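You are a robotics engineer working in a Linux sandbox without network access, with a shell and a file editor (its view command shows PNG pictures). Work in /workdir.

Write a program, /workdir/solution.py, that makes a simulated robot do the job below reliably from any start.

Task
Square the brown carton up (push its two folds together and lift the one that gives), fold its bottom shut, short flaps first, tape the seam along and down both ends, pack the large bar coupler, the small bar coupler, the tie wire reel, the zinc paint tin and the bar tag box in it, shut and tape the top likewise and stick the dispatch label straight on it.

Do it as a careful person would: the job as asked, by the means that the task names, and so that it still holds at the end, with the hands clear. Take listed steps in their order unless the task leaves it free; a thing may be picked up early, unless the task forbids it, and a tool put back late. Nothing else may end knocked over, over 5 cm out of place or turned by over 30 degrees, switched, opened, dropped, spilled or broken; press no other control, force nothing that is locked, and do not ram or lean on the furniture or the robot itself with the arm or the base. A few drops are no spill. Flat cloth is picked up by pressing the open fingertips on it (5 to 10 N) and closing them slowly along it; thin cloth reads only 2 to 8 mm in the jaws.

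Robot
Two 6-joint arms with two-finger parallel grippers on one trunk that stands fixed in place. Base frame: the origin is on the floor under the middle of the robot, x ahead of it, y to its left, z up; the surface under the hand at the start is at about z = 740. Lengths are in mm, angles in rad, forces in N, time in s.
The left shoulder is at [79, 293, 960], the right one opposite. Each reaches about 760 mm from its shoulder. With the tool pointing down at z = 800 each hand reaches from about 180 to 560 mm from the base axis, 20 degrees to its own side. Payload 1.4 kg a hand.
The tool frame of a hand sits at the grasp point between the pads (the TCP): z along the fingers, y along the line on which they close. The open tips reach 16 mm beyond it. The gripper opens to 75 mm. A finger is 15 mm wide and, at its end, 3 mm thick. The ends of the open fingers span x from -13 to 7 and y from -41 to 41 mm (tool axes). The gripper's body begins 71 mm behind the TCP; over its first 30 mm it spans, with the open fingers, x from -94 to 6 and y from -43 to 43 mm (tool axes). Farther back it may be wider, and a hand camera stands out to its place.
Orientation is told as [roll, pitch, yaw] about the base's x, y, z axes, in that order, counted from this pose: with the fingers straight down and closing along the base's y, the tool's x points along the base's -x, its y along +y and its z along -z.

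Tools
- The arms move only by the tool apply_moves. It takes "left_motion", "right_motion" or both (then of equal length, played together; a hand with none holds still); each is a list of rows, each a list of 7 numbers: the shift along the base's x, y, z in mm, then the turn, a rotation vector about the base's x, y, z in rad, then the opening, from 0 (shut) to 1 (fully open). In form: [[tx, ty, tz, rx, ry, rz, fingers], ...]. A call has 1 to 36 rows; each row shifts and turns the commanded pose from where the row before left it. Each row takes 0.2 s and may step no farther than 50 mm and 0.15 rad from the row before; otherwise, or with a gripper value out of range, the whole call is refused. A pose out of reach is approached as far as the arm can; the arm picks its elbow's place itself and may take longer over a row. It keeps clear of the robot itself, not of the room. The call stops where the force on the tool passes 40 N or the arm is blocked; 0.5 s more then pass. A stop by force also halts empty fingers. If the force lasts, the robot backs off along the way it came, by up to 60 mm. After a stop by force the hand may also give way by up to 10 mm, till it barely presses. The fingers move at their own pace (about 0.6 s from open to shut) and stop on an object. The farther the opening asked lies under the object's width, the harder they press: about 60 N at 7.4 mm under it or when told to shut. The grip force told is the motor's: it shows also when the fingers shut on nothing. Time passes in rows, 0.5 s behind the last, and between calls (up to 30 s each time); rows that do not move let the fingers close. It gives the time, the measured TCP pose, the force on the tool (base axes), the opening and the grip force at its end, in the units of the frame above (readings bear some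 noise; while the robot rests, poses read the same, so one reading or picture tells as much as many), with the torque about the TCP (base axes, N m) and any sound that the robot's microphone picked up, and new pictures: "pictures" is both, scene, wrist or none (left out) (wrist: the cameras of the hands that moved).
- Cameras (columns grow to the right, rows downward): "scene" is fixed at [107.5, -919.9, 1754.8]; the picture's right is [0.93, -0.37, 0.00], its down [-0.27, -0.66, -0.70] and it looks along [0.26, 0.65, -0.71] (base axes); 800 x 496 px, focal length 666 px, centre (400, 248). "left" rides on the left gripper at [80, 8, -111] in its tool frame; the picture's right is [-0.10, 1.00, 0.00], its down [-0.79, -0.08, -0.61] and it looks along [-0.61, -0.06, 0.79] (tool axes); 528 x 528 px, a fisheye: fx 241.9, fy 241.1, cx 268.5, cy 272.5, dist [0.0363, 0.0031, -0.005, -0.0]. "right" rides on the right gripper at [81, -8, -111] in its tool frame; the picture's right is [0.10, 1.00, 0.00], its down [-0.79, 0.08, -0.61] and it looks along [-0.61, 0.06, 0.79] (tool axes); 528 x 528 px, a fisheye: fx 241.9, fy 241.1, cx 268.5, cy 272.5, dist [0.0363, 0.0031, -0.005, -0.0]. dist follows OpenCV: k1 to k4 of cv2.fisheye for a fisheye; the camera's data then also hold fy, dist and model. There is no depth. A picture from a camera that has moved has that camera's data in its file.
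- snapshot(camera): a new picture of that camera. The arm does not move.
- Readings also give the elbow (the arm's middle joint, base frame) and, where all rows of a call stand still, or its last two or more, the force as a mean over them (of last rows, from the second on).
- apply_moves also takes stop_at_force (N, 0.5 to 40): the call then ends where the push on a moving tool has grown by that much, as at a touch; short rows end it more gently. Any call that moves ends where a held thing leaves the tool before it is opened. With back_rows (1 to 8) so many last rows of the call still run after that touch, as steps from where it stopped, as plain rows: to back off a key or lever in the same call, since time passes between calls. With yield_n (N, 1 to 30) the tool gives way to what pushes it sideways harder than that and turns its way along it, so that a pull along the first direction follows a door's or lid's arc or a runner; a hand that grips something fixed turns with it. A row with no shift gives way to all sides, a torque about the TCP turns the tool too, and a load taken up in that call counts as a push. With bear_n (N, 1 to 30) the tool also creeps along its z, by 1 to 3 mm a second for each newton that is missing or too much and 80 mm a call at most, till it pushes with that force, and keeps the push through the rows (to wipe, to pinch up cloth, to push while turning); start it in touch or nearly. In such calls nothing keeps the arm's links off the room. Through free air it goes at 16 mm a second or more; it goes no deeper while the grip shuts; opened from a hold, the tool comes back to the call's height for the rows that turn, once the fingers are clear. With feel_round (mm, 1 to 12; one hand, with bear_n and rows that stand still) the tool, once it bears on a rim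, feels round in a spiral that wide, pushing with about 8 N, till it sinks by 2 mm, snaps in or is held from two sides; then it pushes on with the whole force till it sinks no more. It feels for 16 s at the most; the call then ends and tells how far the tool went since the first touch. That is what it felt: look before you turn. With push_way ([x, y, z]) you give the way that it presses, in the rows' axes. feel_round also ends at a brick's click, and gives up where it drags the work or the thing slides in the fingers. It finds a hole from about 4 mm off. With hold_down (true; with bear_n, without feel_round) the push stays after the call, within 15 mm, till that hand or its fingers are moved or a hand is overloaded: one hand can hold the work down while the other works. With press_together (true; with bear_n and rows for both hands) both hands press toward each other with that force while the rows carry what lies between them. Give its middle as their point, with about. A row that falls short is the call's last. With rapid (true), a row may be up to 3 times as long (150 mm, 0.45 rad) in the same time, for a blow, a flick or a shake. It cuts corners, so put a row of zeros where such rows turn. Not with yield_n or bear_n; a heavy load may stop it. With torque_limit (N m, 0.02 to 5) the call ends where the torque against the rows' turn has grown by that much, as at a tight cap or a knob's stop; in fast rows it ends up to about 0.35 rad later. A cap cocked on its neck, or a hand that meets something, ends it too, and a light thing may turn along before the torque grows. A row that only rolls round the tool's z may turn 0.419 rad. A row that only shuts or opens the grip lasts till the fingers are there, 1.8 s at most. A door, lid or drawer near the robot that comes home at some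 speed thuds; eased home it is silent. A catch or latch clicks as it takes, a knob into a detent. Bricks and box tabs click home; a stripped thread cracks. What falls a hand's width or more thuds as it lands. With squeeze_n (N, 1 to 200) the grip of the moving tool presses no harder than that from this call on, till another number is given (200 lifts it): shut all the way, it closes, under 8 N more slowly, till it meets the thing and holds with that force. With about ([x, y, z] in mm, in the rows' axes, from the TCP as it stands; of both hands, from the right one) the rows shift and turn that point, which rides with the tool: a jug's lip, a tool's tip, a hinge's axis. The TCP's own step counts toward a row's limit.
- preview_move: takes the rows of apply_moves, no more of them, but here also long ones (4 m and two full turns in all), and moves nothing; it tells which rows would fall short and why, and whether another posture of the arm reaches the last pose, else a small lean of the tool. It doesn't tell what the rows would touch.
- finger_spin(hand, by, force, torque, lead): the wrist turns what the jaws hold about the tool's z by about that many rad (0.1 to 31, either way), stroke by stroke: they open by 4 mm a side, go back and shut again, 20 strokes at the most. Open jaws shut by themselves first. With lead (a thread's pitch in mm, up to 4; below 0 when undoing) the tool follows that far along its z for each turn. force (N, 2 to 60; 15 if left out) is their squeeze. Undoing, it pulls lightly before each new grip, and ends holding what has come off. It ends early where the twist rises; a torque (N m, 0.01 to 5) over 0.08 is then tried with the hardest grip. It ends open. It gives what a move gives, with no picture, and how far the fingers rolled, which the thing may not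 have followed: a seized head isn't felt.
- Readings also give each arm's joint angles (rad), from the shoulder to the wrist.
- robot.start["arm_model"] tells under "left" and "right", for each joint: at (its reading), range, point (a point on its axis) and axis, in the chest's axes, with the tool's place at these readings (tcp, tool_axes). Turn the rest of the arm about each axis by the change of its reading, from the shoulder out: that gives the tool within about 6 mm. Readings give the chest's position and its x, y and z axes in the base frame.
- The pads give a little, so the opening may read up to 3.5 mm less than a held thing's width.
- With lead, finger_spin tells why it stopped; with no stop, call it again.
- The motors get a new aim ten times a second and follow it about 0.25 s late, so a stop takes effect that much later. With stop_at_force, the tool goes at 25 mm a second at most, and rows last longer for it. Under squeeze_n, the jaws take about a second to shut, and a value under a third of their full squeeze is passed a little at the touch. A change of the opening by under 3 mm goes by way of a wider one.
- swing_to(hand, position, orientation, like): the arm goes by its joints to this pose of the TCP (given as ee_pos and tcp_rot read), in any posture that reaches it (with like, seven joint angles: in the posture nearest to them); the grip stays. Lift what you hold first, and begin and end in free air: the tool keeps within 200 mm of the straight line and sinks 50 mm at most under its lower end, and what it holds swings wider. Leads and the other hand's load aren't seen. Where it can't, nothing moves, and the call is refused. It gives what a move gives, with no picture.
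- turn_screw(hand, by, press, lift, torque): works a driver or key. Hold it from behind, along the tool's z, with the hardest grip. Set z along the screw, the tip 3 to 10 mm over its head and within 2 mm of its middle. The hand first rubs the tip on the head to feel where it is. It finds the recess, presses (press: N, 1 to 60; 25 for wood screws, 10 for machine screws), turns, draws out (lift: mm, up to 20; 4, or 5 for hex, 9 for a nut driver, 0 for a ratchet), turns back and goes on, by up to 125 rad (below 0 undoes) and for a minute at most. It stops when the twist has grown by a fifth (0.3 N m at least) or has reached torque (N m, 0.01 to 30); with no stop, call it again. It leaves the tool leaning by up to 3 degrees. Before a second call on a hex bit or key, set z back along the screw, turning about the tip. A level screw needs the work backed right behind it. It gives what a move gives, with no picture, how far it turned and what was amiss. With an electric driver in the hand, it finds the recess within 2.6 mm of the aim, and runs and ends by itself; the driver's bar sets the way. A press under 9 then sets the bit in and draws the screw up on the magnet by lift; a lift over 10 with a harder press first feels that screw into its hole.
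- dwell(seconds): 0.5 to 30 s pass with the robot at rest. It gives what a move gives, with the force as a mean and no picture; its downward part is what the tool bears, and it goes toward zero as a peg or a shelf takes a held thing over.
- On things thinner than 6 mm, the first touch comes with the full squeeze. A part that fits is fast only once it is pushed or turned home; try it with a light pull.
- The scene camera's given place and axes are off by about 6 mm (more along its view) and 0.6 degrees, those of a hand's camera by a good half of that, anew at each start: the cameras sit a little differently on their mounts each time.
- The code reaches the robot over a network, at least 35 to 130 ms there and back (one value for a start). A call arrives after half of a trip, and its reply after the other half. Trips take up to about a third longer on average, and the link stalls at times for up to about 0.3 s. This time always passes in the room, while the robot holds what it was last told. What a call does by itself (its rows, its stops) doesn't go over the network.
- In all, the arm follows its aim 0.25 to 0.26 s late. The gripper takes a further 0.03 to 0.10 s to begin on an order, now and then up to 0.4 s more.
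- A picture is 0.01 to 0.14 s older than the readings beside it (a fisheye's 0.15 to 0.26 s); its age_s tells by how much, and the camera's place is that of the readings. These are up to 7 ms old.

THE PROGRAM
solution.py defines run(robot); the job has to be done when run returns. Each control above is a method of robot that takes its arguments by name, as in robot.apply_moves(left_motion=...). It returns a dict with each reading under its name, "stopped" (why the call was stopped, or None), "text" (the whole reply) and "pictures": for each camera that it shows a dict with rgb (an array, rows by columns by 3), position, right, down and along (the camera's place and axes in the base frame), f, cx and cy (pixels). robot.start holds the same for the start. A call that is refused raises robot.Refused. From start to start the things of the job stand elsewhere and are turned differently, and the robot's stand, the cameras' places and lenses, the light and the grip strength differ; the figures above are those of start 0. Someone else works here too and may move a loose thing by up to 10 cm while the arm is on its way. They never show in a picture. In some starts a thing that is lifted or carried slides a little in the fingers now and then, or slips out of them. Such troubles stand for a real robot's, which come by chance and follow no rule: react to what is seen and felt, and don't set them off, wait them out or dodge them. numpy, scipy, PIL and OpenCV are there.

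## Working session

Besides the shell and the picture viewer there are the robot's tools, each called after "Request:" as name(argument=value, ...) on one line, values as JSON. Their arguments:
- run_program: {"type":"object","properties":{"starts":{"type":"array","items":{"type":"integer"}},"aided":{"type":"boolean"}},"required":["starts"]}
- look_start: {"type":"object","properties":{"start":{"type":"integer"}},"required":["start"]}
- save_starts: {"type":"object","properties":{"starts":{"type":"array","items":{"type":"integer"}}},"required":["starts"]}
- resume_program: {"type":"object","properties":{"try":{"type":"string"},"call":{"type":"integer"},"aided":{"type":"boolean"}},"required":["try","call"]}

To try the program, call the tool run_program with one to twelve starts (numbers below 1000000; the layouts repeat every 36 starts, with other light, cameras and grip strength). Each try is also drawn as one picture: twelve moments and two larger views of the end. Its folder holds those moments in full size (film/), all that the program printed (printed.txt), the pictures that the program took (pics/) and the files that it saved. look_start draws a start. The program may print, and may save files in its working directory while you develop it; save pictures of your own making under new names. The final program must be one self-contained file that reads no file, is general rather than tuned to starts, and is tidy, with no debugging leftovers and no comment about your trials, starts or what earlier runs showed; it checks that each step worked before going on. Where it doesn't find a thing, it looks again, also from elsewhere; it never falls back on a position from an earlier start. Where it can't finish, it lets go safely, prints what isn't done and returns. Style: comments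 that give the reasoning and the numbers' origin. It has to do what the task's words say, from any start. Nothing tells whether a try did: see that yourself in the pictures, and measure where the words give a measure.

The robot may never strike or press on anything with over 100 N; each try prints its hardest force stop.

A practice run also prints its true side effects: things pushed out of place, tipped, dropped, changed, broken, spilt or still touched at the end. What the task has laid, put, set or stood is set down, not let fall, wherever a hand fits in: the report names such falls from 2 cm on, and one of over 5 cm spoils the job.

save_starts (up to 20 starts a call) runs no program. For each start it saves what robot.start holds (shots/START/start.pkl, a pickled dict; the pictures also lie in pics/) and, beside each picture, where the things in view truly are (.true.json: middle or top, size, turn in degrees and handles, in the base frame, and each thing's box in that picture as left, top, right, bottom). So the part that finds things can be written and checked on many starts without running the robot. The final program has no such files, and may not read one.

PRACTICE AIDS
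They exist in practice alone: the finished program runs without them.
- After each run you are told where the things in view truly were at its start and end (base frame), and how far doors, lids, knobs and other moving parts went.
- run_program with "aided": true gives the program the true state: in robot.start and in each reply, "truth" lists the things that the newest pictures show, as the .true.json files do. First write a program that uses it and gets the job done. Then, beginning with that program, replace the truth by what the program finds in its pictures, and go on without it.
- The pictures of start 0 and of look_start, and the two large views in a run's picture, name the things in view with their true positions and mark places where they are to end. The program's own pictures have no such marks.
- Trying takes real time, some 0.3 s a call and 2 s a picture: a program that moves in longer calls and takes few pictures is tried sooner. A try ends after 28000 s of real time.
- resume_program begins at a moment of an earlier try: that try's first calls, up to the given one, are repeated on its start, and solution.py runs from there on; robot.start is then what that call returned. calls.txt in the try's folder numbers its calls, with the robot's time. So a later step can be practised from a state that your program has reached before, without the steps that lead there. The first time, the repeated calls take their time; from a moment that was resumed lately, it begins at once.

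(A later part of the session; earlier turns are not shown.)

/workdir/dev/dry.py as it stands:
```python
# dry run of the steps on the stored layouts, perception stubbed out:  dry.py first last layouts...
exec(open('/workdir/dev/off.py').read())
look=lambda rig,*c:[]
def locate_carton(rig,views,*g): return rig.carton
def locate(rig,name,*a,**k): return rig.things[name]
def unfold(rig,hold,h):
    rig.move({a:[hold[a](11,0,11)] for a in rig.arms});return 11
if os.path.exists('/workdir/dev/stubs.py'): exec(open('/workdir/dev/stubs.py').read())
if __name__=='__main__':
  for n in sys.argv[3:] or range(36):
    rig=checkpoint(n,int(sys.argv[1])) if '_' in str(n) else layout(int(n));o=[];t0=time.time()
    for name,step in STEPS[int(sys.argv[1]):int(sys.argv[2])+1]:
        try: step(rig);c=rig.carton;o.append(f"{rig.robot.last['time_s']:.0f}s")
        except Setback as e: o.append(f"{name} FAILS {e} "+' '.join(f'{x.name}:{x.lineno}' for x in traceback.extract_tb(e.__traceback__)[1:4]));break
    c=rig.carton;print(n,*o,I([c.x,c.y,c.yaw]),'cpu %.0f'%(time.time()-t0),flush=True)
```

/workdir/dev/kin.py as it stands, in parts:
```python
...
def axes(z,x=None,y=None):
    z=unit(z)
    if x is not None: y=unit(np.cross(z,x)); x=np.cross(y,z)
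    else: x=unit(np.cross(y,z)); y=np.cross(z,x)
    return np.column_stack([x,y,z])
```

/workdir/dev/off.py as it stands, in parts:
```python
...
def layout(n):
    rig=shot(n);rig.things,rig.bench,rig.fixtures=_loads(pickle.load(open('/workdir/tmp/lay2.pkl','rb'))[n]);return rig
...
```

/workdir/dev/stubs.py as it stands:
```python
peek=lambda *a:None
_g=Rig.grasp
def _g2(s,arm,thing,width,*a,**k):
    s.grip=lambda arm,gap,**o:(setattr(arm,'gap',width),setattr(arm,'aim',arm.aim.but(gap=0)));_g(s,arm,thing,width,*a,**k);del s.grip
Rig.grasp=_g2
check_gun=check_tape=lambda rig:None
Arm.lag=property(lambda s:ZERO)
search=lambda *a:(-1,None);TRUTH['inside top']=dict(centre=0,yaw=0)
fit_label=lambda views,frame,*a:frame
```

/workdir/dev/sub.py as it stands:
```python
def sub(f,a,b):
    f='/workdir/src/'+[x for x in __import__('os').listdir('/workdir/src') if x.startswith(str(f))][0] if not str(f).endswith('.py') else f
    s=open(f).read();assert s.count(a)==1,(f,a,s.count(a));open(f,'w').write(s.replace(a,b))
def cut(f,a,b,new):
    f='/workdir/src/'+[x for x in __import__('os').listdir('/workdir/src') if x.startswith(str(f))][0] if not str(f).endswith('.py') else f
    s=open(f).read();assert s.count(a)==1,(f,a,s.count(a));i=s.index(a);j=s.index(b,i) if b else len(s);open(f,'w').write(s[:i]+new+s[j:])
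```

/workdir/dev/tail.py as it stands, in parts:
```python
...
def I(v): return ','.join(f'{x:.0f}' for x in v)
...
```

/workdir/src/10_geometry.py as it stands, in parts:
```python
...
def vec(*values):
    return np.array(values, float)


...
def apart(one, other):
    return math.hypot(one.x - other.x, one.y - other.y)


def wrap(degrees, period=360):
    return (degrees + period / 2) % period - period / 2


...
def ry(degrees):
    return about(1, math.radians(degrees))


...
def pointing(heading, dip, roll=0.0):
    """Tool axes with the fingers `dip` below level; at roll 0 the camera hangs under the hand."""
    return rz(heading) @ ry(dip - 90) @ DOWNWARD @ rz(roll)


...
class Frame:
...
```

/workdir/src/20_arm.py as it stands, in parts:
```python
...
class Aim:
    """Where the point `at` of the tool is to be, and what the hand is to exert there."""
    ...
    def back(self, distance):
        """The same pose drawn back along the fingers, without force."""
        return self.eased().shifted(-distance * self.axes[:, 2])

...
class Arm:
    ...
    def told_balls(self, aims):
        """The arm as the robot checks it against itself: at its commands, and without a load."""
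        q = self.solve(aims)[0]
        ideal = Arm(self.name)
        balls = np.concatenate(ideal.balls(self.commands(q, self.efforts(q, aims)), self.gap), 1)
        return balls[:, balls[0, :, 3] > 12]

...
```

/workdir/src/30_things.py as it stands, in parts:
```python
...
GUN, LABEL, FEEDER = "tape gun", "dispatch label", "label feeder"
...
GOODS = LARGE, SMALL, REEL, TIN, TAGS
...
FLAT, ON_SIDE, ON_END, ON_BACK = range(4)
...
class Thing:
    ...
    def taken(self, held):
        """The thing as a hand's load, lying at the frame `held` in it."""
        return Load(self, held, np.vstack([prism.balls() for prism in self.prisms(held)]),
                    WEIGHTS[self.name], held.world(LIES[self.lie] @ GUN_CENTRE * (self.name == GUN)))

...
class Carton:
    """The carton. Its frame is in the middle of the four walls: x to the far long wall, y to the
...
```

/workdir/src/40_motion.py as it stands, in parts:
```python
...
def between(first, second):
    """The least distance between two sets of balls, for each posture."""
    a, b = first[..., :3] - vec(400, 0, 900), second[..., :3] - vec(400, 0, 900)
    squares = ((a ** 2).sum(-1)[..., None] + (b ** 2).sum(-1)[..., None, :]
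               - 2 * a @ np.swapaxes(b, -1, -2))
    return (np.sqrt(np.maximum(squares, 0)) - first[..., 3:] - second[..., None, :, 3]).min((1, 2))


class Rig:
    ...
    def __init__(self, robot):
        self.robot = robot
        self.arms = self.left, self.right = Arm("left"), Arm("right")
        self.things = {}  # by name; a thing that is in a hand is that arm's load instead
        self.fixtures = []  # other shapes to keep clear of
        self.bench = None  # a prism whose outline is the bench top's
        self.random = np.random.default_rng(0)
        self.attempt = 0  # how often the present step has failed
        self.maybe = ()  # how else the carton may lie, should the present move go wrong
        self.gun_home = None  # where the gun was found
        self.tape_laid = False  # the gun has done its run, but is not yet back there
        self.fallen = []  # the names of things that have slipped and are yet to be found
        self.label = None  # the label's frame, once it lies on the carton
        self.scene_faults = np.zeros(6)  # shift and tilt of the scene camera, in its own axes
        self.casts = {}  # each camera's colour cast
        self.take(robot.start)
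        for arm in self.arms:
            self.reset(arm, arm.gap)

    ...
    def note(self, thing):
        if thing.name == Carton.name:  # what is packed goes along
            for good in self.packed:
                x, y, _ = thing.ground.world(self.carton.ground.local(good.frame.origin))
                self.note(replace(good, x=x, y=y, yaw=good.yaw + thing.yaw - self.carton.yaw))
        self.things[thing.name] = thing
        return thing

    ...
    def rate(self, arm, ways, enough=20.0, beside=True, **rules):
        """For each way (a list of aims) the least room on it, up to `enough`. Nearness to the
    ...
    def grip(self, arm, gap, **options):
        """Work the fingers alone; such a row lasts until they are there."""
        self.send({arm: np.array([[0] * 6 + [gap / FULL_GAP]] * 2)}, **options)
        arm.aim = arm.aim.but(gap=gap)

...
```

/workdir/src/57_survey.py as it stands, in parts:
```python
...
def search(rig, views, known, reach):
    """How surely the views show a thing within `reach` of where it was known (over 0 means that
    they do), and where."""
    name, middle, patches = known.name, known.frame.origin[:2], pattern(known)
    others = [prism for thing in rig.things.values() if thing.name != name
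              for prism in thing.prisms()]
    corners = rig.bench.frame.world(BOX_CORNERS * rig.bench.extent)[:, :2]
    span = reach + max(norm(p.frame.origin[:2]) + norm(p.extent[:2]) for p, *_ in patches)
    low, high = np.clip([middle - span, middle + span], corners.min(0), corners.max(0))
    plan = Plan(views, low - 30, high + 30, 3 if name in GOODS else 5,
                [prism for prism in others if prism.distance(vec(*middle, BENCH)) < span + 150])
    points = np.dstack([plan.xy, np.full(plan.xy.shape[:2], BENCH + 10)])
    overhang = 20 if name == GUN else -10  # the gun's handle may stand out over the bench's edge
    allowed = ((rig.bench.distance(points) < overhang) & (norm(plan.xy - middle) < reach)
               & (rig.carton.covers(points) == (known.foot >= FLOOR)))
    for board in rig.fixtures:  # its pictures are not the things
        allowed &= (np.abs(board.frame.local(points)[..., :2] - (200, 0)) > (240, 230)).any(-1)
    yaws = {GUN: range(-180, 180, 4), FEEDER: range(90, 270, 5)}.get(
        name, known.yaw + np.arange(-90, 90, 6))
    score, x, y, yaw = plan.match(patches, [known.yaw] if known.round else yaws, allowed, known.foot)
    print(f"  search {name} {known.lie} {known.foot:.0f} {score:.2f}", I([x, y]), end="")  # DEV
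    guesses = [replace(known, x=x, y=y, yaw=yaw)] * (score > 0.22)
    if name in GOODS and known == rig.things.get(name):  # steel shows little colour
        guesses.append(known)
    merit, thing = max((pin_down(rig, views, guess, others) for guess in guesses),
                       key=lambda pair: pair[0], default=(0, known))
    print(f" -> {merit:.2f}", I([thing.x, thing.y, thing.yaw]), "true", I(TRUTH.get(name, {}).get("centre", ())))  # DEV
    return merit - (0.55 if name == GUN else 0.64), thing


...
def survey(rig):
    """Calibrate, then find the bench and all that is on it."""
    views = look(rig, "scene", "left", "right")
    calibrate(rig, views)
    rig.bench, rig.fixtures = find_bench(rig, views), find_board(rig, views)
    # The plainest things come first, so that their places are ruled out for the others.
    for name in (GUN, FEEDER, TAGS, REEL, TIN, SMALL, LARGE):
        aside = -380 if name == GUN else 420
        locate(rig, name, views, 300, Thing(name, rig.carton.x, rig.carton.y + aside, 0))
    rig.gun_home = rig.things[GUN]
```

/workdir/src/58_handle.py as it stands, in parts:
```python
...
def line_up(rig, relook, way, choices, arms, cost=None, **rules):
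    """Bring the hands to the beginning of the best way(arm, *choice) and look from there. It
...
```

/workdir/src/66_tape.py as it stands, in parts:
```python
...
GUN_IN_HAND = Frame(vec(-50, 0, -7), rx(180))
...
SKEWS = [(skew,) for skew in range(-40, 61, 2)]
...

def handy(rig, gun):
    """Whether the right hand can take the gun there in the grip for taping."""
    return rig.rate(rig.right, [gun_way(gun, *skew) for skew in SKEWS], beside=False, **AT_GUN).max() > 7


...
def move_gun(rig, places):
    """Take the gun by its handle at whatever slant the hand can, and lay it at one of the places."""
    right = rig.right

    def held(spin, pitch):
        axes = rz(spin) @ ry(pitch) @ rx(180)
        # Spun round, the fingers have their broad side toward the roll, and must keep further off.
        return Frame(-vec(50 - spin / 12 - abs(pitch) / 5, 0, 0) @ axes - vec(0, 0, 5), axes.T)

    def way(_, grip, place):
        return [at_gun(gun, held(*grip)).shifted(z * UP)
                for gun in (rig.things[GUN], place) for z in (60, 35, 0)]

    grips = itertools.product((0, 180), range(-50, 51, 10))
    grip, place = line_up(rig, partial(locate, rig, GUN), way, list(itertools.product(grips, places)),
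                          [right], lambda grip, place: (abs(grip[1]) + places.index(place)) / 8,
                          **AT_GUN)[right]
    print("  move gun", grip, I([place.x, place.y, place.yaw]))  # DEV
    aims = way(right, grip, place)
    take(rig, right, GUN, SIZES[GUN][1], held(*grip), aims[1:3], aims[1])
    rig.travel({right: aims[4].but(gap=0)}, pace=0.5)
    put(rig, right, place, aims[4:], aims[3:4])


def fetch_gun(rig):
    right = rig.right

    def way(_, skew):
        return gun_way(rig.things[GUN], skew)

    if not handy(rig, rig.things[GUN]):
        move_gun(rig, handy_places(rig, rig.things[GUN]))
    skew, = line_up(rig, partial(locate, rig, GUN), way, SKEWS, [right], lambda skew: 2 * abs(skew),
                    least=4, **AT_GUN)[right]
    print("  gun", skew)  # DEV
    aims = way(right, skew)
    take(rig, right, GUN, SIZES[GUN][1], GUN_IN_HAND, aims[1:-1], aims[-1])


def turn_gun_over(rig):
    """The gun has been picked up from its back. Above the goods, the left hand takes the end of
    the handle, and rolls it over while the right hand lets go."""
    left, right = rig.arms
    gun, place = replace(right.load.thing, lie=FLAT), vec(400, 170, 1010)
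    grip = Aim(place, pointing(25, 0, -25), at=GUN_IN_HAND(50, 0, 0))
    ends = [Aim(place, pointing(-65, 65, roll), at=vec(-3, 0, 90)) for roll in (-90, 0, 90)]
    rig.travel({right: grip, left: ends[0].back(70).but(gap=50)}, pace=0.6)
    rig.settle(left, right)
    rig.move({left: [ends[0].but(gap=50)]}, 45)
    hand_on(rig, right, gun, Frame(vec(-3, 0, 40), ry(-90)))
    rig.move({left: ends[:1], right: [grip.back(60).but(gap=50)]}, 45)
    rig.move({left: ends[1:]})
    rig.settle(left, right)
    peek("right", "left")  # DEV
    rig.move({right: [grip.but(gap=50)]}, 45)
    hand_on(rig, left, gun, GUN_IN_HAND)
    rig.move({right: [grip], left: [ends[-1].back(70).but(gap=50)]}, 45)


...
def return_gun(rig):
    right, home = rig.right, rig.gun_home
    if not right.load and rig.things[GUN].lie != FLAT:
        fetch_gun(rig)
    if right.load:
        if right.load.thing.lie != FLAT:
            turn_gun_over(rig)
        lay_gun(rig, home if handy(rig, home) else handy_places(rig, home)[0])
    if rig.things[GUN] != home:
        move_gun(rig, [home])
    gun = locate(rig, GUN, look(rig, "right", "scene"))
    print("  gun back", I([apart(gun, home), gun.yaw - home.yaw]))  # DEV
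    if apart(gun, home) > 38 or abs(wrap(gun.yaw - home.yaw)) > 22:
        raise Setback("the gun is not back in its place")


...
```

```bash
cd /workdir; cat dev/off.py dev/b.py dev/tail.py dev/mk.py dev/o
```

```text
"""offline helpers: exec(open('/workdir/dev/off.py').read())"""
import os; os.environ['OPENBLAS_NUM_THREADS']='1'
import glob,json
from PIL import Image
for _f in sorted(glob.glob('/workdir/src/*.py'))+['/workdir/dev/tail.py']: exec(compile(open(_f).read(),_f,'exec'))
LIMIT=1e9
class Fake:
    class Refused(Exception): pass
    def __init__(s,start): s.start=dict(start); s.o={k:v for k,v in start.items() if k not in('pictures','arm_model')}; s.o['time_s']=0
    def apply_moves(s,**k):
        o=dict(s.o);n=0
        for h in('left','right'):
            p=np.array(o[h+'_ee_pos']);R=Rotation.from_euler('xyz',o[h+'_tcp_rot']).as_matrix()
            for r in k.get(h+'_motion',[]):
                assert norm(r[:3])<50 and norm(r[3:6])<0.15,r
                p=p+r[:3];R=rotation(r[3:6])@R;o[h+'_finger_gap']=r[6]*75;n=len(k[h+'_motion'])
            o[h+'_ee_pos']=p;o[h+'_tcp_rot']=Rotation.from_matrix(R).as_euler('xyz')
        o['time_s']=round(o['time_s']+n*.2+.6,1);s.o=o;return o
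    def snapshot(s,camera): return {'pictures':{camera:s.start['pictures'][camera]}}
    def dwell(s,seconds): return s.o
    def swing_to(s,**k): return s.o
def shot(n):
    global RIG
    RIG=Rig(Tap(Fake(pickle.load(open(f'/workdir/shots/{n}/start.pkl','rb')))));return RIG
class Run:
    def __init__(s,name):
        s.dir=f'/workdir/runs/{name}';s.log=pickle.load(open(s.dir+'/log.pkl','rb'));s.meta=s.log['views'];s.files={}
        for c in('left','right','scene'):
            fs=sorted(glob.glob(f'{s.dir}/pics/*_{c}.png'),key=lambda f:int(os.path.basename(f).split('_')[0]));ms=[i for i,m in enumerate(s.meta) if m['camera']==c]
            s.files.update(zip(ms,fs[len(fs)-len(ms):]))
    def rig(s,i): return _loads(s.meta[i]['rig'],shot(0).robot)
    def view(s,i,rig=None):
        f=s.files[i];p=json.load(open(f.replace('.png','.json')));p['rgb']=np.array(Image.open(f).convert('RGB'))
        assert int(p['rgb'][::7,::7].sum())==s.meta[i]['sum'],f
        r=_loads(s.meta[i]['rig']);v=View.__new__(View);_vi(v,r,s.meta[i]['camera'],p)
        if rig: v.place(rig)
        v.index=i;return v
def draw(view,prisms,others=(),im=None,col=(255,0,255),spacing=6):
    im=view.rgb.copy() if im is None else im
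    for u in view.outline(prisms,others,spacing)[2]: im[int(round(u[1])),int(round(u[0]))]=col
    return im
def mont(ims,cols,w,names=None,out='/workdir/tmp/a.png'):
    ims=[cv2.resize(i,(w,int(i.shape[0]*w/i.shape[1])),interpolation=cv2.INTER_AREA) for i in ims];h=max(i.shape[0] for i in ims)
    M=np.full((h*((len(ims)-1)//cols+1),w*cols,3),255,np.uint8)
    for k,i in enumerate(ims):
        if names: cv2.putText(i,str(names[k]),(2,12),0,.45,(255,255,0))
        M[k//cols*h:k//cols*h+i.shape[0],k%cols*w:k%cols*w+w]=i
    Image.fromarray(M).save(out)
def true_thing(T,name):
    t=T.get(name)
    if not t: return None
    off={LARGE:90,SMALL:90,TAGS:0,REEL:0,TIN:0,FEEDER:-90,LABEL:-90,GUN:0}[name]
    return Thing(name,t['centre'][0],t['centre'][1],t['yaw']+off,t['foot_top_z'][0])
def crop(v,p,mm,im=None,out=120):
    u=v.project(p);h=mm*v.lens['f']/norm(p-v.frame.origin);k=out/2/h
    return cv2.warpAffine(v.rgb if im is None else im,np.array([[k,0,out/2-k*u[0]],[0,k,out/2-k*u[1]]]),(out,out),flags=cv2.INTER_CUBIC),(lambda px:(px-u)*k+out/2)
def cropdraw(v,prisms,mm,out=120,others=(),spacing=8,centre=None):
    im,f=crop(v,prisms[0].frame.origin if centre is None else centre,mm,out=out)
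    for u in f(v.outline(prisms,others,spacing)[2]): cv2.circle(im,(int(round(u[0])),int(round(u[1]))),1 if out>150 else 0,(255,0,255),-1)
    return im
def load(name,step=1):
    r=Run(name);rig=_loads(r.log['cps'][step][2],shot(0).robot)
    if name.startswith('051'):
        rig.casts={}
        for m in r.meta: g=_loads(m['rig']);g.casts={};m['rig']=_dumps(g)
    return r,rig
import inspect
_s=open('/workdir/src/50_vision.py').read();_s=_s[_s.index('def fit('):_s.index('def hand_cameras')]
exec(_s.replace('def fit(','def fit_size(').replace("np.array([f.axes for f in frames])","np.array([p.frame.axes*p.extent/o.extent for p,o in zip(model(trial),prisms)])"))
def layout(n):
    rig=shot(n);rig.things,rig.bench,rig.fixtures=_loads(pickle.load(open('/workdir/tmp/lay2.pkl','rb'))[n]);return rig
def checkpoint(name,step):
    global RIG
    rig=load(name,step)[1];f=rig.robot._r
    for a in rig.arms:
        p=Posture(a.side,a.sent[None]);f.o[a.name+'_ee_pos']=p.tcp[0];f.o[a.name+'_tcp_rot']=Rotation.from_matrix(p.axes[0]@DOWNWARD).as_euler('xyz')
    RIG=rig;return rig
#!/usr/bin/env python3
"""b.py final | b.py [-x extra.py] [-r rundir step] [-u upto] [-v]"""
import sys,glob,pickle,zlib,base64
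a=sys.argv[1:]
s='\n\n'.join(open(f).read() for f in sorted(glob.glob('/workdir/src/*.py')))
if 'final' in a: s=''.join(l for l in s.splitlines(True) if not l.rstrip().endswith('# DEV'))
else:
    s+=open('/workdir/dev/tail.py').read()
    if '-v' in a: s+='VERBOSE=True\n'
    if '-t' in a: s+=f'LIMIT={a[a.index("-t")+1]}\n'
    if '-a' in a: s+=f'ATTEMPTS={a[a.index("-a")+1]}\n'
    if '-u' in a: s+=f'UPTO={a[a.index("-u")+1]}\n'
    if '-r' in a:
        i=a.index('-r');cp=pickle.load(open(f'/workdir/runs/{a[i+1]}/log.pkl','rb'))['cps'][int(a[i+2])]
        s+=f'RESUME={base64.b64encode(zlib.compress(pickle.dumps(cp)))!r}\n';print('resume',a[i+1],'call',cp[1])
    if '-x' in a: s+=open(a[a.index('-x')+1]).read()
open('/workdir/solution.py','w').write(s);compile(s,'solution.py','exec')


# ---- development harness (never part of the final file) ----
import io, os, pickle, sys, time, traceback, base64, zlib
np.set_printoptions(precision=1, suppress=True, linewidth=220)
def I(v): return ','.join(f'{x:.0f}' for x in v)
class _P(pickle.Pickler):
    def persistent_id(s,o):
        if isinstance(o,Tap): return '@robot'
        if isinstance(o,type) and globals().get(o.__name__) is o and o.__module__==Rig.__module__: return o.__name__
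def _dumps(o):
    f=io.BytesIO();_P(f).dump(o);return f.getvalue()
def _loads(b,robot=None):
    u=pickle.Unpickler(io.BytesIO(b));u.persistent_load=lambda k:robot if k=='@robot' else globals()[k];return u.load()
TRUTH={};T0=time.time();LIMIT=900
class Tap:
    def __init__(s,robot,n=0):
        s._r=robot;s.start=robot.start;s.Refused=robot.Refused;s.n=n;s.log=[];s.last=robot.start;s.pics=0;s.note(robot.start)
    def note(s,o):
        for t in o.get('truth') or []: TRUTH[t['name'].replace('brown carton ','')]=dict(t,call=s.n)
        if 'left_ee_pos' in o: s.last=o
        odd={x:y for x,y in o.items() if x not in('stopped','text','time_s','truth','pictures','chest position','chest axes','arm_model','taken','stops so far') and not x.startswith(('left_','right_')) and 'joints allow' not in x}
        if odd or o.get('stopped'): print('   **',s.n,o.get('stopped') or '',str(odd)[:260])
    def __getattr__(s,k):
        def f(**a):
            if time.time()-T0>LIMIT: raise RuntimeError('watchdog')
            o=getattr(s._r,k)(**a);s.n+=1;s.pics+=len(o.get('pictures') or ());s.note(o);return o
        return f
VERBOSE=False;VIEWS=[];FRIC=[];RESUME=None;HOOK=None;UPTO=99;RIG=None
_play=Rig.play
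def _play2(s,tracks,**k):
    before={a:a.sent for a in tracks}
    _play(s,tracks,**k)
    for a,(q,e,g) in tracks.items(): FRIC.append((a.name,s.robot.n,np.vstack([before[a],a.commands(q,e)+a.trim])[-12:],a.read,e[-1]))
Rig.play=_play2
def tell(rig,*arms,tag=''):
    for a in arms or rig.arms: print(f' {rig.robot.n} {tag} {a.name[0]} at',I(a.tool(*a.aim.at)),'lag',I(a.lag),I(np.degrees(turn_between(a.aim.axes,a.tool.axes))),'F',I(rig.robot.last[a.name+'_wrist_force']),f'gap {a.gap:.1f}')
_move=Rig.move
def _move2(s,ways,*a,**k):
    _move(s,ways,*a,**k)
    if VERBOSE: tell(s,*ways,tag=sys._getframe(1).f_code.co_name)
Rig.move=_move2
_vi=View.__init__
def _vi2(s,rig,camera,picture):
    _vi(s,rig,camera,picture)
    VIEWS.append(dict(camera=camera,call=rig.robot.n,pos=np.array(picture['position']),sum=int(s.rgb[::7,::7].sum()),rig=_dumps(rig),truth=dict(TRUTH)))
View.__init__=_vi2
def hinges():
    return ' '.join(f"{''.join(w[0] for w in n.split())}={t['now']:.0f}{'' if t['call']>=RIG.robot.n-3 else '?'}" for n,t in sorted(TRUTH.items(),key=lambda a:a[0].split()[::-1]) if 'now' in t)
def true_carton():
    c=TRUTH.get('brown carton')
    if not c: return None
    d=rz(c['yaw']+90)[:,0];d*=np.sign(d@(vec(*c['centre'])-RIG.carton.frame.origin));return I([*(vec(*c['centre'])-86.7*d)[:2],wrap(c['yaw']+90,180),c['tilt']])
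def peek(*cams):
    look(RIG,*(cams or['scene']));c=TRUTH.get('brown carton',{});print('      truth',true_carton(),hinges())
def failed(rig,e):
    print('SETBACK',rig.robot.n,e,[f'{x.name}:{x.lineno}' for x in traceback.extract_tb(e.__traceback__)[1:]]);tell(rig);peek('left','right','scene');sys.stdout.flush()
def run(robot):
    global RIG
    so=sys.stdout;sys.stdout=f=open('out.txt','w');cps={};t0=time.time()
    try:
        if RESUME:
            first,n,blob,tr=pickle.loads(zlib.decompress(base64.b64decode(RESUME)));TRUTH.update(tr);tap=Tap(robot,n);rig=_loads(blob,tap)
            for k,v in Rig(Tap(type('S',(),dict(start=robot.start if 'left_ee_pos' in robot.start else robot.dwell(seconds=.5),Refused=Exception)))).__dict__.items(): rig.__dict__.setdefault(k,v)
            tap.n+='left_ee_pos' not in robot.start
        else: first=0;tap=Tap(robot);rig=Rig(tap)
        RIG=rig
        for i in range(first,min(UPTO,len(STEPS))+1):
            cps[i]=(i,tap.n,_dumps(rig),dict(TRUTH))
            print(f'== {i}',STEPS[i][0] if i<len(STEPS) else 'END','call',tap.n,'t',tap.last.get('time_s'),'pics',tap.pics,'cpu %.0f wall %.0f'%(time.process_time(),time.time()-t0));f.flush()
            if HOOK: HOOK(rig,i)
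            if i<min(UPTO,len(STEPS)) and not carry_out(rig,*STEPS[i]): print('GAVE UP',STEPS[i][0]);finish(rig,False);break
            if i==len(STEPS): finish(rig,True);print('ALL DONE')
    except Setback as e:
        print('SETBACK',e,[f'{x.name}:{x.lineno}' for x in traceback.extract_tb(e.__traceback__)[1:]]);tell(rig);peek('left','right','scene')
    except Exception: traceback.print_exc(file=f)
    finally:
        pickle.dump(dict(cps=cps,views=VIEWS,fric=FRIC,truth=TRUTH),open('log.pkl','wb'));f.close();sys.stdout=so
def _ss(s,d):
    if 'name' in d: d=dict(d);d['thing']=Thing(d.pop('name'),0,0,0)
    s.__dict__.update(d)
Load.__setstate__=_ss
# make a resume blob from a logged view:  mk.py run view step
import sys,pickle
run,i,step=sys.argv[1],int(sys.argv[2]),int(sys.argv[3])
p=f'/workdir/runs/{run}/log.pkl';L=pickle.load(open(p,'rb'));m=L['views'][i]
import os;os.makedirs(f'/workdir/tmp/cp',exist_ok=True)
pickle.dump(dict(cps={step:(step,m['call'],m['rig'],m['truth'])}),open('/workdir/tmp/cp/log.pkl','wb'));print(m['call'])
#!/bin/bash
# o [pattern] : out.txt of the latest run
n=$(ls /workdir/runs | sort | tail -1 | cut -d_ -f1)
for d in /workdir/runs/${n}_*; do echo "# $(basename $d)"; if [ -n "$1" ]; then grep -E "$1|SETBACK|Error|\*\*" $d/out.txt; else cat $d/out.txt; fi | cut -c1-200; done; date +%H:%M
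```

```bash
cd /workdir; cat dev/dryall.sh; (python3 dev/dry.py 1 14 $(seq 0 2 35) > tmp/dry_a.txt 2>&1 &) ; (python3 dev/dry.py 1 14 $(seq 1 2 35) > tmp/dry_b.txt 2>&1 &); sleep 100; cat tmp/dry_a.txt tmp/dry_b.txt | grep -v "^  " | cut -c1-220; cat src/70_label.py
```

```text
#!/bin/bash
# dryall.sh first last
cd /workdir; python3 dev/dry.py $1 $2 $(seq 0 2 35) > tmp/d0.txt 2>&1 & python3 dev/dry.py $1 $2 $(seq 1 2 35) > tmp/d1.txt 2>&1; wait
cat tmp/d0.txt tmp/d1.txt | grep -E "${3:-^[0-9]|shift|slide|place}|Error" | awk '{printf "%s", $0; if ($0 ~ /^[0-9]/) print ""}' | sed -E 's/(large|small|tie|zinc|bar) [a-z]+ [a-z]+/\1/g' | cut -c1-${4:-330}
Traceback (most recent call last):
AttributeError: 'NoneType' object has no attribute 'frame'
Traceback (most recent call last):
AttributeError: 'NoneType' object has no attribute 'frame'
# ---------------------------------------------------------------------------------------------
# Labelling
# ---------------------------------------------------------------------------------------------

LABEL_LENGTH = SIZES[LABEL][0]
PINCH = 17.0  # so much of the label's free end the fingers take
LABEL_ASIDE = 42.0  # from the seam to the label's middle: on one flap, as the board shows it


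def strips(frame, bends=(0, 0)):
    """The label as three flat strips. Its frame is where it is pinched, with x along it away from
    the hand and z out of its printed face."""
    parts, hinge = [], frame.child((-PINCH, 0, 0))
    for bend in (0, *bends):
        middle = hinge.child(ZERO, ry(bend)).child((LABEL_LENGTH / 6, 0, 0))
        parts.append(block(LABEL, middle, SIZES[LABEL] / vec(3, 1, 1)))
        hinge = middle.child((LABEL_LENGTH / 6, 0, 0))
    return parts


def fit_label(views, frame, droop=0.0):
    """The label's frame as the views show it, shifted and turned within its own plane; None if
    they do not show it. `droop` is the likely bend between its strips."""
    def moved(x):
        return frame.child((x[0], x[1], 0), rz(x[2]))
    result = fit(views, lambda x: strips(moved(x), x[3:] + (droop, droop / 4)),
                 (5, 5, 5, droop / 2 + 0.01, droop / 3 + 0.01), 12, paper_edges, spacing=4.0)
    print("  label", result.x, f"{result.support:.2f}", result.count, I(moved(result.x)(40, 0, 0)), I([math.degrees(math.atan2(*moved(result.x).axes[1::-1, 1]))]), {k: TRUTH.get(LABEL, {}).get(k) for k in ("centre", "yaw", "tilt", "foot_top_z")})  # DEV
    return moved(result.x) if result.support > 0.6 else None


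def at_label(frame, held, gap=0.0):
    return Aim(frame.origin, frame.axes @ held.axes.T, gap, at=held.origin)


def drawing_way(feeder, skew, dip):
    """From where the camera sees the label, to its free end, and away with it."""
    frame = feeder.frame.child((LABEL_LEAD + LABEL_LENGTH / 2 - PINCH, 0, SIZES[FEEDER][2] / 2), rz(180))

    def at(back, up, steep, gap):
        return Aim(frame(-back, 0, up), frame.axes @ pointing(skew, steep, -90), gap)
    return [at(35, 60, 35, 24), at(28, 2, dip, 24), at(0, 0, dip, 24), at(25, 10, dip, 0),
            at(45, 85, 25, 0)]


DRAWING_CHOICES = list(itertools.product((-15, -10, -5, 0, 10), (8, 14, 20, 26)))


def label_place(carton, side):
    """The frame of the label when it lies as it should, with its pinched end to the left."""
    return carton.frame.child((side * LABEL_ASIDE, LABEL_LENGTH / 2 - PINCH, LONG_RIM + CARD / 2), rz(-90))


def laying_way(carton, held, side, slope):
    """The hanging end touches down at its place. The hand then swings down around that end, so
    that the label unrolls on the card, and at last draws its sticky lower finger out."""
    place, free = label_place(carton, side), LABEL_LENGTH - PINCH

    def at(angle, back=0, up=0, gap=0):
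        arc = (free - (free - 2) * cos(angle) - back, 0, (free - 2) * sin(angle) + up)
        return at_label(place.child(arc, ry(slope)), held, gap)
    hanging, low = slope + 14, slope / 4.5
    return [at(hanging, up=45), at(hanging, up=14), *map(at, np.linspace(hanging, low, 7)),
            at(low, up=4, gap=12), at(low, 40, 4, 12), at(low, 60, 50, 12)]


LAYING_CHOICES = list(itertools.product((-1, 1), (32, 36, 40, 45)))


def laying_cost(side, slope):
    return side + slope


def dab(frame, along, across, heading, dip, roll):
    """The shut fingertips press a spot of the label on."""
    aim = Aim(frame(along - PINCH, across, 1), pointing(heading, dip, roll))
    return [aim.shifted(14 * UP), aim, aim.but(force=-7 * UP)]


def dab_pose(rig, place):
    return rig.best(rig.right, lambda *pose: dab(place, 95, 0, *pose) + dab(place, 10, 0, *pose),
                    itertools.product(range(30, 91, 15), (50, 60, 70), range(-90, 91, 30)),
                    lambda heading, dip, roll: (abs(roll) / 3 - dip) / 5, least=-8,
                    touch=("carton",), beside=False)


def fetch_label(rig):
    left = rig.left

    def way(_, *choice):
        return drawing_way(rig.things[FEEDER], *choice)

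    skew, dip = line_up(rig, partial(locate, rig, FEEDER), way, DRAWING_CHOICES, [left],
                        lambda skew, dip: abs(skew) / 3 + dip / 4, touch=(FEEDER,))[left]
    print("  pinch", skew, dip, rig.things[FEEDER], TRUTH.get(FEEDER))  # DEV
    aims = way(left, skew, dip)
    rig.move({left: aims[1:2]})
    rig.settle(left)
    rig.move({left: aims[2:3]}, 35)
    rig.grip(left, 0)
    peek("left")  # DEV
    held = Frame(TIP, pointing(skew, 0, -90).T)
    left.load = Load(Thing(LABEL, 0, 0, 0), held,
                     np.vstack([strip.balls() for strip in strips(held, (18, 4))]), 0, ZERO)
    rig.move({left: aims[3:]}, 45)


def lay_label(rig):
    left, right = rig.arms
    if rig.label:
        return
    if not left.load:
        fetch_label(rig)

    def way(_, *choice):
        return laying_way(rig.carton, left.load.frame, *choice)

    side, slope = line_up(rig, partial(locate_carton, rig), way,
                          LAYING_CHOICES, [left], laying_cost, touch=("carton", *GOODS))[left]
    print("  lay", side, slope)  # DEV
    hanging = left.tool.child(left.load.frame.origin, left.load.frame.axes)
    seen = fit_label(look_afresh(rig, hanging(40, 0, -10), hanging.axes[:, 2], right), hanging, 17)
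    if seen is None:
        left.load = None
        raise Setback("the label is not in the fingers")
    left.load = replace(left.load, frame=Frame(left.tool.local(seen.origin), left.tool.axes.T @ seen.axes))
    aims, place = way(left, side, slope), label_place(rig.carton, side)
    pose = dab_pose(rig, place)
    rig.travel({right: dab(place, 150, 0, *pose)[0].shifted(25 * UP)})
    rig.move({left: aims[:2]})
    rig.settle(left)
    rig.move({left: aims[2:-3]}, 35)
    peek("right", "scene")  # DEV
    print("   ", TRUTH.get(LABEL))  # DEV
    first, second = dab(place, 95, 0, *pose), dab(place, 60, 0, *pose)
    rig.move({right: first + first[::-1] + second}, 60)
    rig.grip(left, aims[-1].gap)
    left.load, rig.label = None, place
    rig.move({left: aims[-3:]}, 35)
    rig.move({right: second[::-1]})
    peek("left", "scene")  # DEV
    print("   ", TRUTH.get(LABEL))  # DEV


def press_label(rig):
    right, place = rig.right, rig.label
    pose = dab_pose(rig, place)
    dabs = [dab(place, along, across, *pose)
            for across in (0, -27, 27) for along in (30, 10, 57, 84, 104)]
    park(rig, rig.left)
    rig.travel({right: dabs[0][0]})
    rig.move({right: [aim for each in dabs for aim in each + each[::-1]]})
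    rig.move({right: [right.aim.shifted(40 * UP)]})
    seen = fit_label(look_afresh(rig, place(40, 0, 0), UP, right), place)
    if seen is None or norm(turn_between(place.axes, seen.axes)) > math.radians(5):
        raise Setback("the label does not lie straight")
```

```bash
cd /workdir; cat > tmp/e.py <<'EOF'
exec(open('/workdir/dev/sub.py').read())
sub(57,'''    rig.gun_home = rig.things[GUN]
''','')
sub(40,'self.gun_home = None  # where the gun was found','self.gun_home = None  # where the gun belongs')
sub(66,'''def handy(rig, gun):''','''def locate_gun(rig, views):
    """The gun belongs where it was first seen from close by, or where someone else has put it."""
    known, gun = rig.things[GUN], locate(rig, GUN, views)
    if rig.gun_home is None or (at_home(rig, known) and apart(known, gun) > 35 and not rig.attempt):
        rig.gun_home = gun


def at_home(rig, gun):
    """Three quarters of what the task allows."""
    return (gun.lie == FLAT and apart(gun, rig.gun_home) < 38
            and abs(wrap(gun.yaw - rig.gun_home.yaw)) < 22)


def handy(rig, gun):''')
sub(66,'line_up(rig, partial(locate, rig, GUN), way, list','line_up(rig, partial(locate_gun, rig), way, list')
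sub(66,'line_up(rig, partial(locate, rig, GUN), way, SKEWS','line_up(rig, partial(locate_gun, rig), way, SKEWS')
sub(66,'''    if not right.load and rig.things[GUN].lie != FLAT:
        fetch_gun(rig)
''','''    gun = rig.things.get(GUN)
    if gun and not at_home(rig, gun) and (gun.lie != FLAT or handy(rig, home)):
        fetch_gun(rig)
''')
sub(66,'''    if rig.things[GUN] != home:''','''    if not at_home(rig, rig.things[GUN]):''')
sub(66,'''    if apart(gun, home) > 38 or abs(wrap(gun.yaw - home.yaw)) > 22:''','''    if not at_home(rig, gun):''')
EOF
python3 tmp/e.py; (python3 dev/dry.py 1 14 $(seq 0 35) > tmp/dry_a.txt 2>&1 &)
cat > tmp/flip.py <<'EOF'
exec(open('/workdir/dev/off.py').read())
rig=layout(3); rig.note(Carton(450,-137,6,False,90)); L,R=rig.arms
rig.things.pop(GUN)
g=Thing(GUN,0,0,0); DEPTH=98
def ev(p,sign,show=False):
    x,y,z,h,d,r0=p; place=vec(x,y,z)
    ends=[Aim(place,pointing(h,d,r0+r*sign),at=vec(-3,0,DEPTH)) for r in (-90,0,90)]
    best=None
    for s2 in (1,-1):
        a=ends[0].axes; xr=a[:,2]; zr=s2*a[:,0]; grip=Aim(place,np.c_[xr,np.cross(zr,xr),zr],at=GUN_IN_HAND(50,0,0))
        if zr[0]<0 and zr[1]<0: continue
        sc=[]
        for ll,rl in ((0,1),(1,0)):
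            L.load=g.taken(Frame(vec(-3,0,DEPTH-50),ry(-90))) if ll else None; R.load=g.taken(GUN_IN_HAND) if rl else None
            L.gap=21 if ll else 45; R.gap=21 if rl else 45
            sc+=[rig.rate(L,[ends+([] if ll else [ends[0].back(50),ends[2].back(50)])],enough=40,beside=False)[0], rig.rate(R,[[grip]+([] if rl else [grip.back(60)])],enough=40,beside=False)[0]]
            sc+=list(between(L.told_balls(ends[::2]),R.told_balls([grip]*2)))
        if best is None or min(sc)>min(best[0]): best=sc,grip
    if best is None: return -999
    if show: print(I(p),I(best[0]),best[1].axes.T)
    return min(best[0])+0.25*min(d,75)
rng=np.random.default_rng(1)
for sign in (1,):
  for p0 in ([360,170,990,-40,60,0],[300,100,1050,-60,70,10],[420,170,1000,-60,70,0],[300,0,1150,-60,45,0]):
    p=vec(*p0);m=ev(p,sign)
    for w in np.geomspace(1.5,0.15,500):
        q=p+rng.normal(0,w*vec(20,20,20,8,4,8));k=ev(q,sign)
        if k>m:p,m=q,k
    ev(p,sign,True)
EOF
python3 tmp/flip.py
```

```text
305,116,966,-51,60,2 21,27,44,21,23,23,68,48 [[ 0.3 -0.4 -0.9]
 [-0.5  0.7 -0.5]
 [ 0.8  0.6  0. ]]
322,111,955,-51,65,2 20,23,42,19,24,21,68,49 [[ 0.3 -0.3 -0.9]
 [-0.5  0.7 -0.4]
 [ 0.8  0.6  0. ]]
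288,131,992,-43,46,4 25,29,46,25,25,26,69,49 [[ 0.5 -0.5 -0.7]
 [-0.5  0.5 -0.7]
 [ 0.7  0.7  0. ]]
367,5,1175,-68,25,-35 40,40,68,40,40,40,66,56 [[ 0.3 -0.8 -0.4]
 [-0.7  0.1 -0.7]
 [ 0.7  0.5 -0.5]]
```

```bash
cd /workdir; cat > tmp/e.py <<'EOF'
exec(open('/workdir/dev/sub.py').read())
sub(66,'''    """The gun has been picked up from its back. Above the goods, the left hand takes the end of
    the handle, and rolls it over while the right hand lets go."""''','''    """The gun has been picked up from its back. The left hand takes the end of the handle, and
    rolls it over while the right hand lets go. At this place the gun hangs as steeply as both
    wrists allow, so that its weight does not twist it out of the fingers."""''')
sub(66,'vec(400, 170, 1010)','vec(305, 120, 972)')
sub(66,'pointing(25, 0, -25)','pointing(40, 0, -32)')
sub(66,'pointing(-65, 65, roll), at=vec(-3, 0, 90)','pointing(-50, 58, roll), at=vec(-3, 0, 94)')
sub(66,'Frame(vec(-3, 0, 40), ry(-90))','Frame(vec(-3, 0, 44), ry(-90))')
sub(66,'ends[0].back(70)','ends[0].back(50)')
sub(66,'ends[-1].back(70)','ends[-1].back(50)')
sub(57,'''    if name in GOODS and known == rig.things.get(name):  # steel shows little colour''','''    if name in GOODS and name in rig.things and name not in rig.fallen:  # steel shows little colour''')
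EOF
python3 tmp/e.py; grep -h "in hand" runs/080*/out.txt; grep -v "^  " tmp/dry_a.txt | cut -c1-200; sed -n 275,315p src/50_vision.py; tail -30 runs/080_start0/out.txt | cut -c1-200
```

```text
  in hand [ 4.9 -0.3  0.2] 0.9210526315789473
  in hand [0.1 0.1 0.4] 0.875
  in hand [ 3.9 -1.4  1.3] 0.8108108108108109
  in hand [ 4.5  3.1 -0.5] 0.8157894736842105
  in hand [ 1.3  1.8 -0.1] 0.7948717948717948
  in hand [ 1.8 -0.2 -0.5] 0.85
0 24s 38s 74s 185s 216s 275s 321s 366s 416s 464s 500s 613s 654s 701s 460,-137,6 cpu 35
            for view, tcp, axes, tool in zip(views, told.tcp, told.axes,
                                             arm.tools(arm.true_joints(read, effort, faults), faults))]


def look(rig, *cameras):
    return [View(rig, camera, rig.robot.snapshot(camera=camera)["pictures"][camera])
            for camera in cameras]


def nearest(views, point, count):
    """The views that show the place best."""
    return sorted(views, key=lambda view: (not view.sees(point[None])[0],
                                           norm(view.frame.origin - point) / view.lens["f"]))[:count]


class Plan:
    """A grid over the bench, onto which views are laid as if seen from above."""

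    def __init__(self, views, low, high, cell, others=()):
        self.views, self.cell, self.others = views, cell, others
        self.xy = np.stack(np.meshgrid(*(np.arange(a, b, cell) for a, b in zip(low, high)),
                                       indexing="ij"), -1)

    def evidence(self, height, *materials):
        """For each cell, the share of the views that show one of the materials at this height.
        Near and steep views count most."""
        points = np.dstack([self.xy, np.full(self.xy.shape[:2], height)])
        coarse, total, weights = points[1::3, 1::3], 0, 1e-6
        for view in nearest(self.views, coarse.mean((0, 1)), 12):
            rays = view.frame.origin - coarse
            weight = view.sees(coarse, self.others) * np.clip(
                view.lens["f"] * rays[..., 2] / norm(rays) ** 2, 0, 0.6) ** 2
            weight = cv2.resize(weight, self.xy.shape[1::-1], interpolation=cv2.INTER_NEAREST)
            colours = cv2.blur(view.colours(view.project(points)), (2, 2), anchor=(0, 0))
            colours = cv2.blur(colours, (2, 2), anchor=(1, 1))
            total = total + weight * np.max([likeness(colours, m) for m in materials], 0)
            weights = weights + weight
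        return total / weights

    def match(self, patches, yaws, allowed=True, foot=BENCH):
        """Where a pattern fits best. Each patch is a prism, placed about the origin, and the
  search tape gun 0.62 423,-557 -> 0.82 419,-555,10 true 
  gun 18
  grasp tape gun 21.9 of 20
  match 0.85 0.92 285 [ 437.6 -122.4   -1.4   88.9   90.    90.    40.7   41.2] [-1.5  0.7 -0.1 -0.1]
  shut (30, 40)
  in hand [ 4.9 -0.3  0.2] 0.9210526315789473
  steady (0, 10, -50, 55, -60)
   ** 129 stopped in row 7 (right hand): the held thing left the tool; the commanded pose is now the measured one {'stopped in row 7 (right hand)': 'the held thing left the tool; the commanded pose is
tape the bottom: stopped in row 7 (right hand): the held thing left the tool; the commanded pose is now the measured one
SETBACK 129 stopped in row 7 (right hand): the held thing left the tool; the commanded pose is now the measured one ['tape:2273', 'run_gun:2258', 'roll:2207', '_move2:2831', 'move:763', '_play2:2824',
 129  l at 443,-105,950 lag 0,0,0 0,0,0 F 0,0,4 gap 37.8
 129  r at 458,-346,1087 lag 0,0,0 0,0,0 F 0,0,0 gap 0.0
      truth 437,-118,0,90 bbf=73 fbf=76 lbf=89 rbf=89 btf=1 ftf=1 ltf=0 rtf=1 bw=91 lw=89 rw=89
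  match 0.85 0.79 320 [ 440.5 -118.2   -2.8   88.4   90.    90.    90.    90. ] [ 3.8 -2.9 -0.6 -0.9]
  match 0.84 0.60 282 [ 440.6 -118.7   -2.9   88.6   90.    90.    40.7   41.2] [ 3.4  5.9 -0.9 -2.5]
  match 0.85 0.79 319 [ 440.5 -118.2   -2.8   88.3   90.    90.    90.    90. ] [ 0.9 -2.8  0.6  0.3]
      truth 440,-116,-2,90 bbf=51 fbf=52 lbf=88 rbf=88 btf=1? ftf=1? ltf=0? rtf=1? bw=91 lw=89? rw=89
tape the bottom: there is no place where both hands can work on the carton
SETBACK 142 there is no place where both hands can work on the carton ['tape:2273', 'run_gun:2239', 'put_right:1909', 'work_place:1899']
 142  l at 388,292,1240 lag -2,2,0 0,0,0 F -0,0,0 gap 0.0
 142  r at 391,-289,1239 lag 1,1,-1 -0,0,0 F 0,-0,-0 gap 0.0
      truth 440,-116,-2,90 bbf=51 fbf=52 lbf=88 rbf=88 btf=1? ftf=1? ltf=0? rtf=1? bw=91 lw=89? rw=89
  match 0.85 0.78 316 [ 440.5 -118.1   -2.8   88.3   90.    90.    90.    90. ] [ 1.7 -2.5  0.5  1.3]
      truth 440,-116,-2,90 bbf=51 fbf=52 lbf=88 rbf=88 btf=1? ftf=1? ltf=0? rtf=1? bw=91 lw=89? rw=89
tape the bottom: there is no place where both hands can work on the carton
SETBACK 151 there is no place where both hands can work on the carton ['tape:2273', 'run_gun:2239', 'put_right:1909', 'work_place:1899']
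 151  l at 389,290,1241 lag -1,-0,1 -0,-0,0 F -0,1,-1 gap 0.0
 151  r at 390,-289,1240 lag 0,1,0 -0,0,0 F -1,1,-1 gap 0.0
      truth 440,-116,-2,90 bbf=51 fbf=52 lbf=88 rbf=88 btf=1? ftf=1? ltf=0? rtf=1? bw=91 lw=89? rw=89
GAVE UP tape the bottom
```

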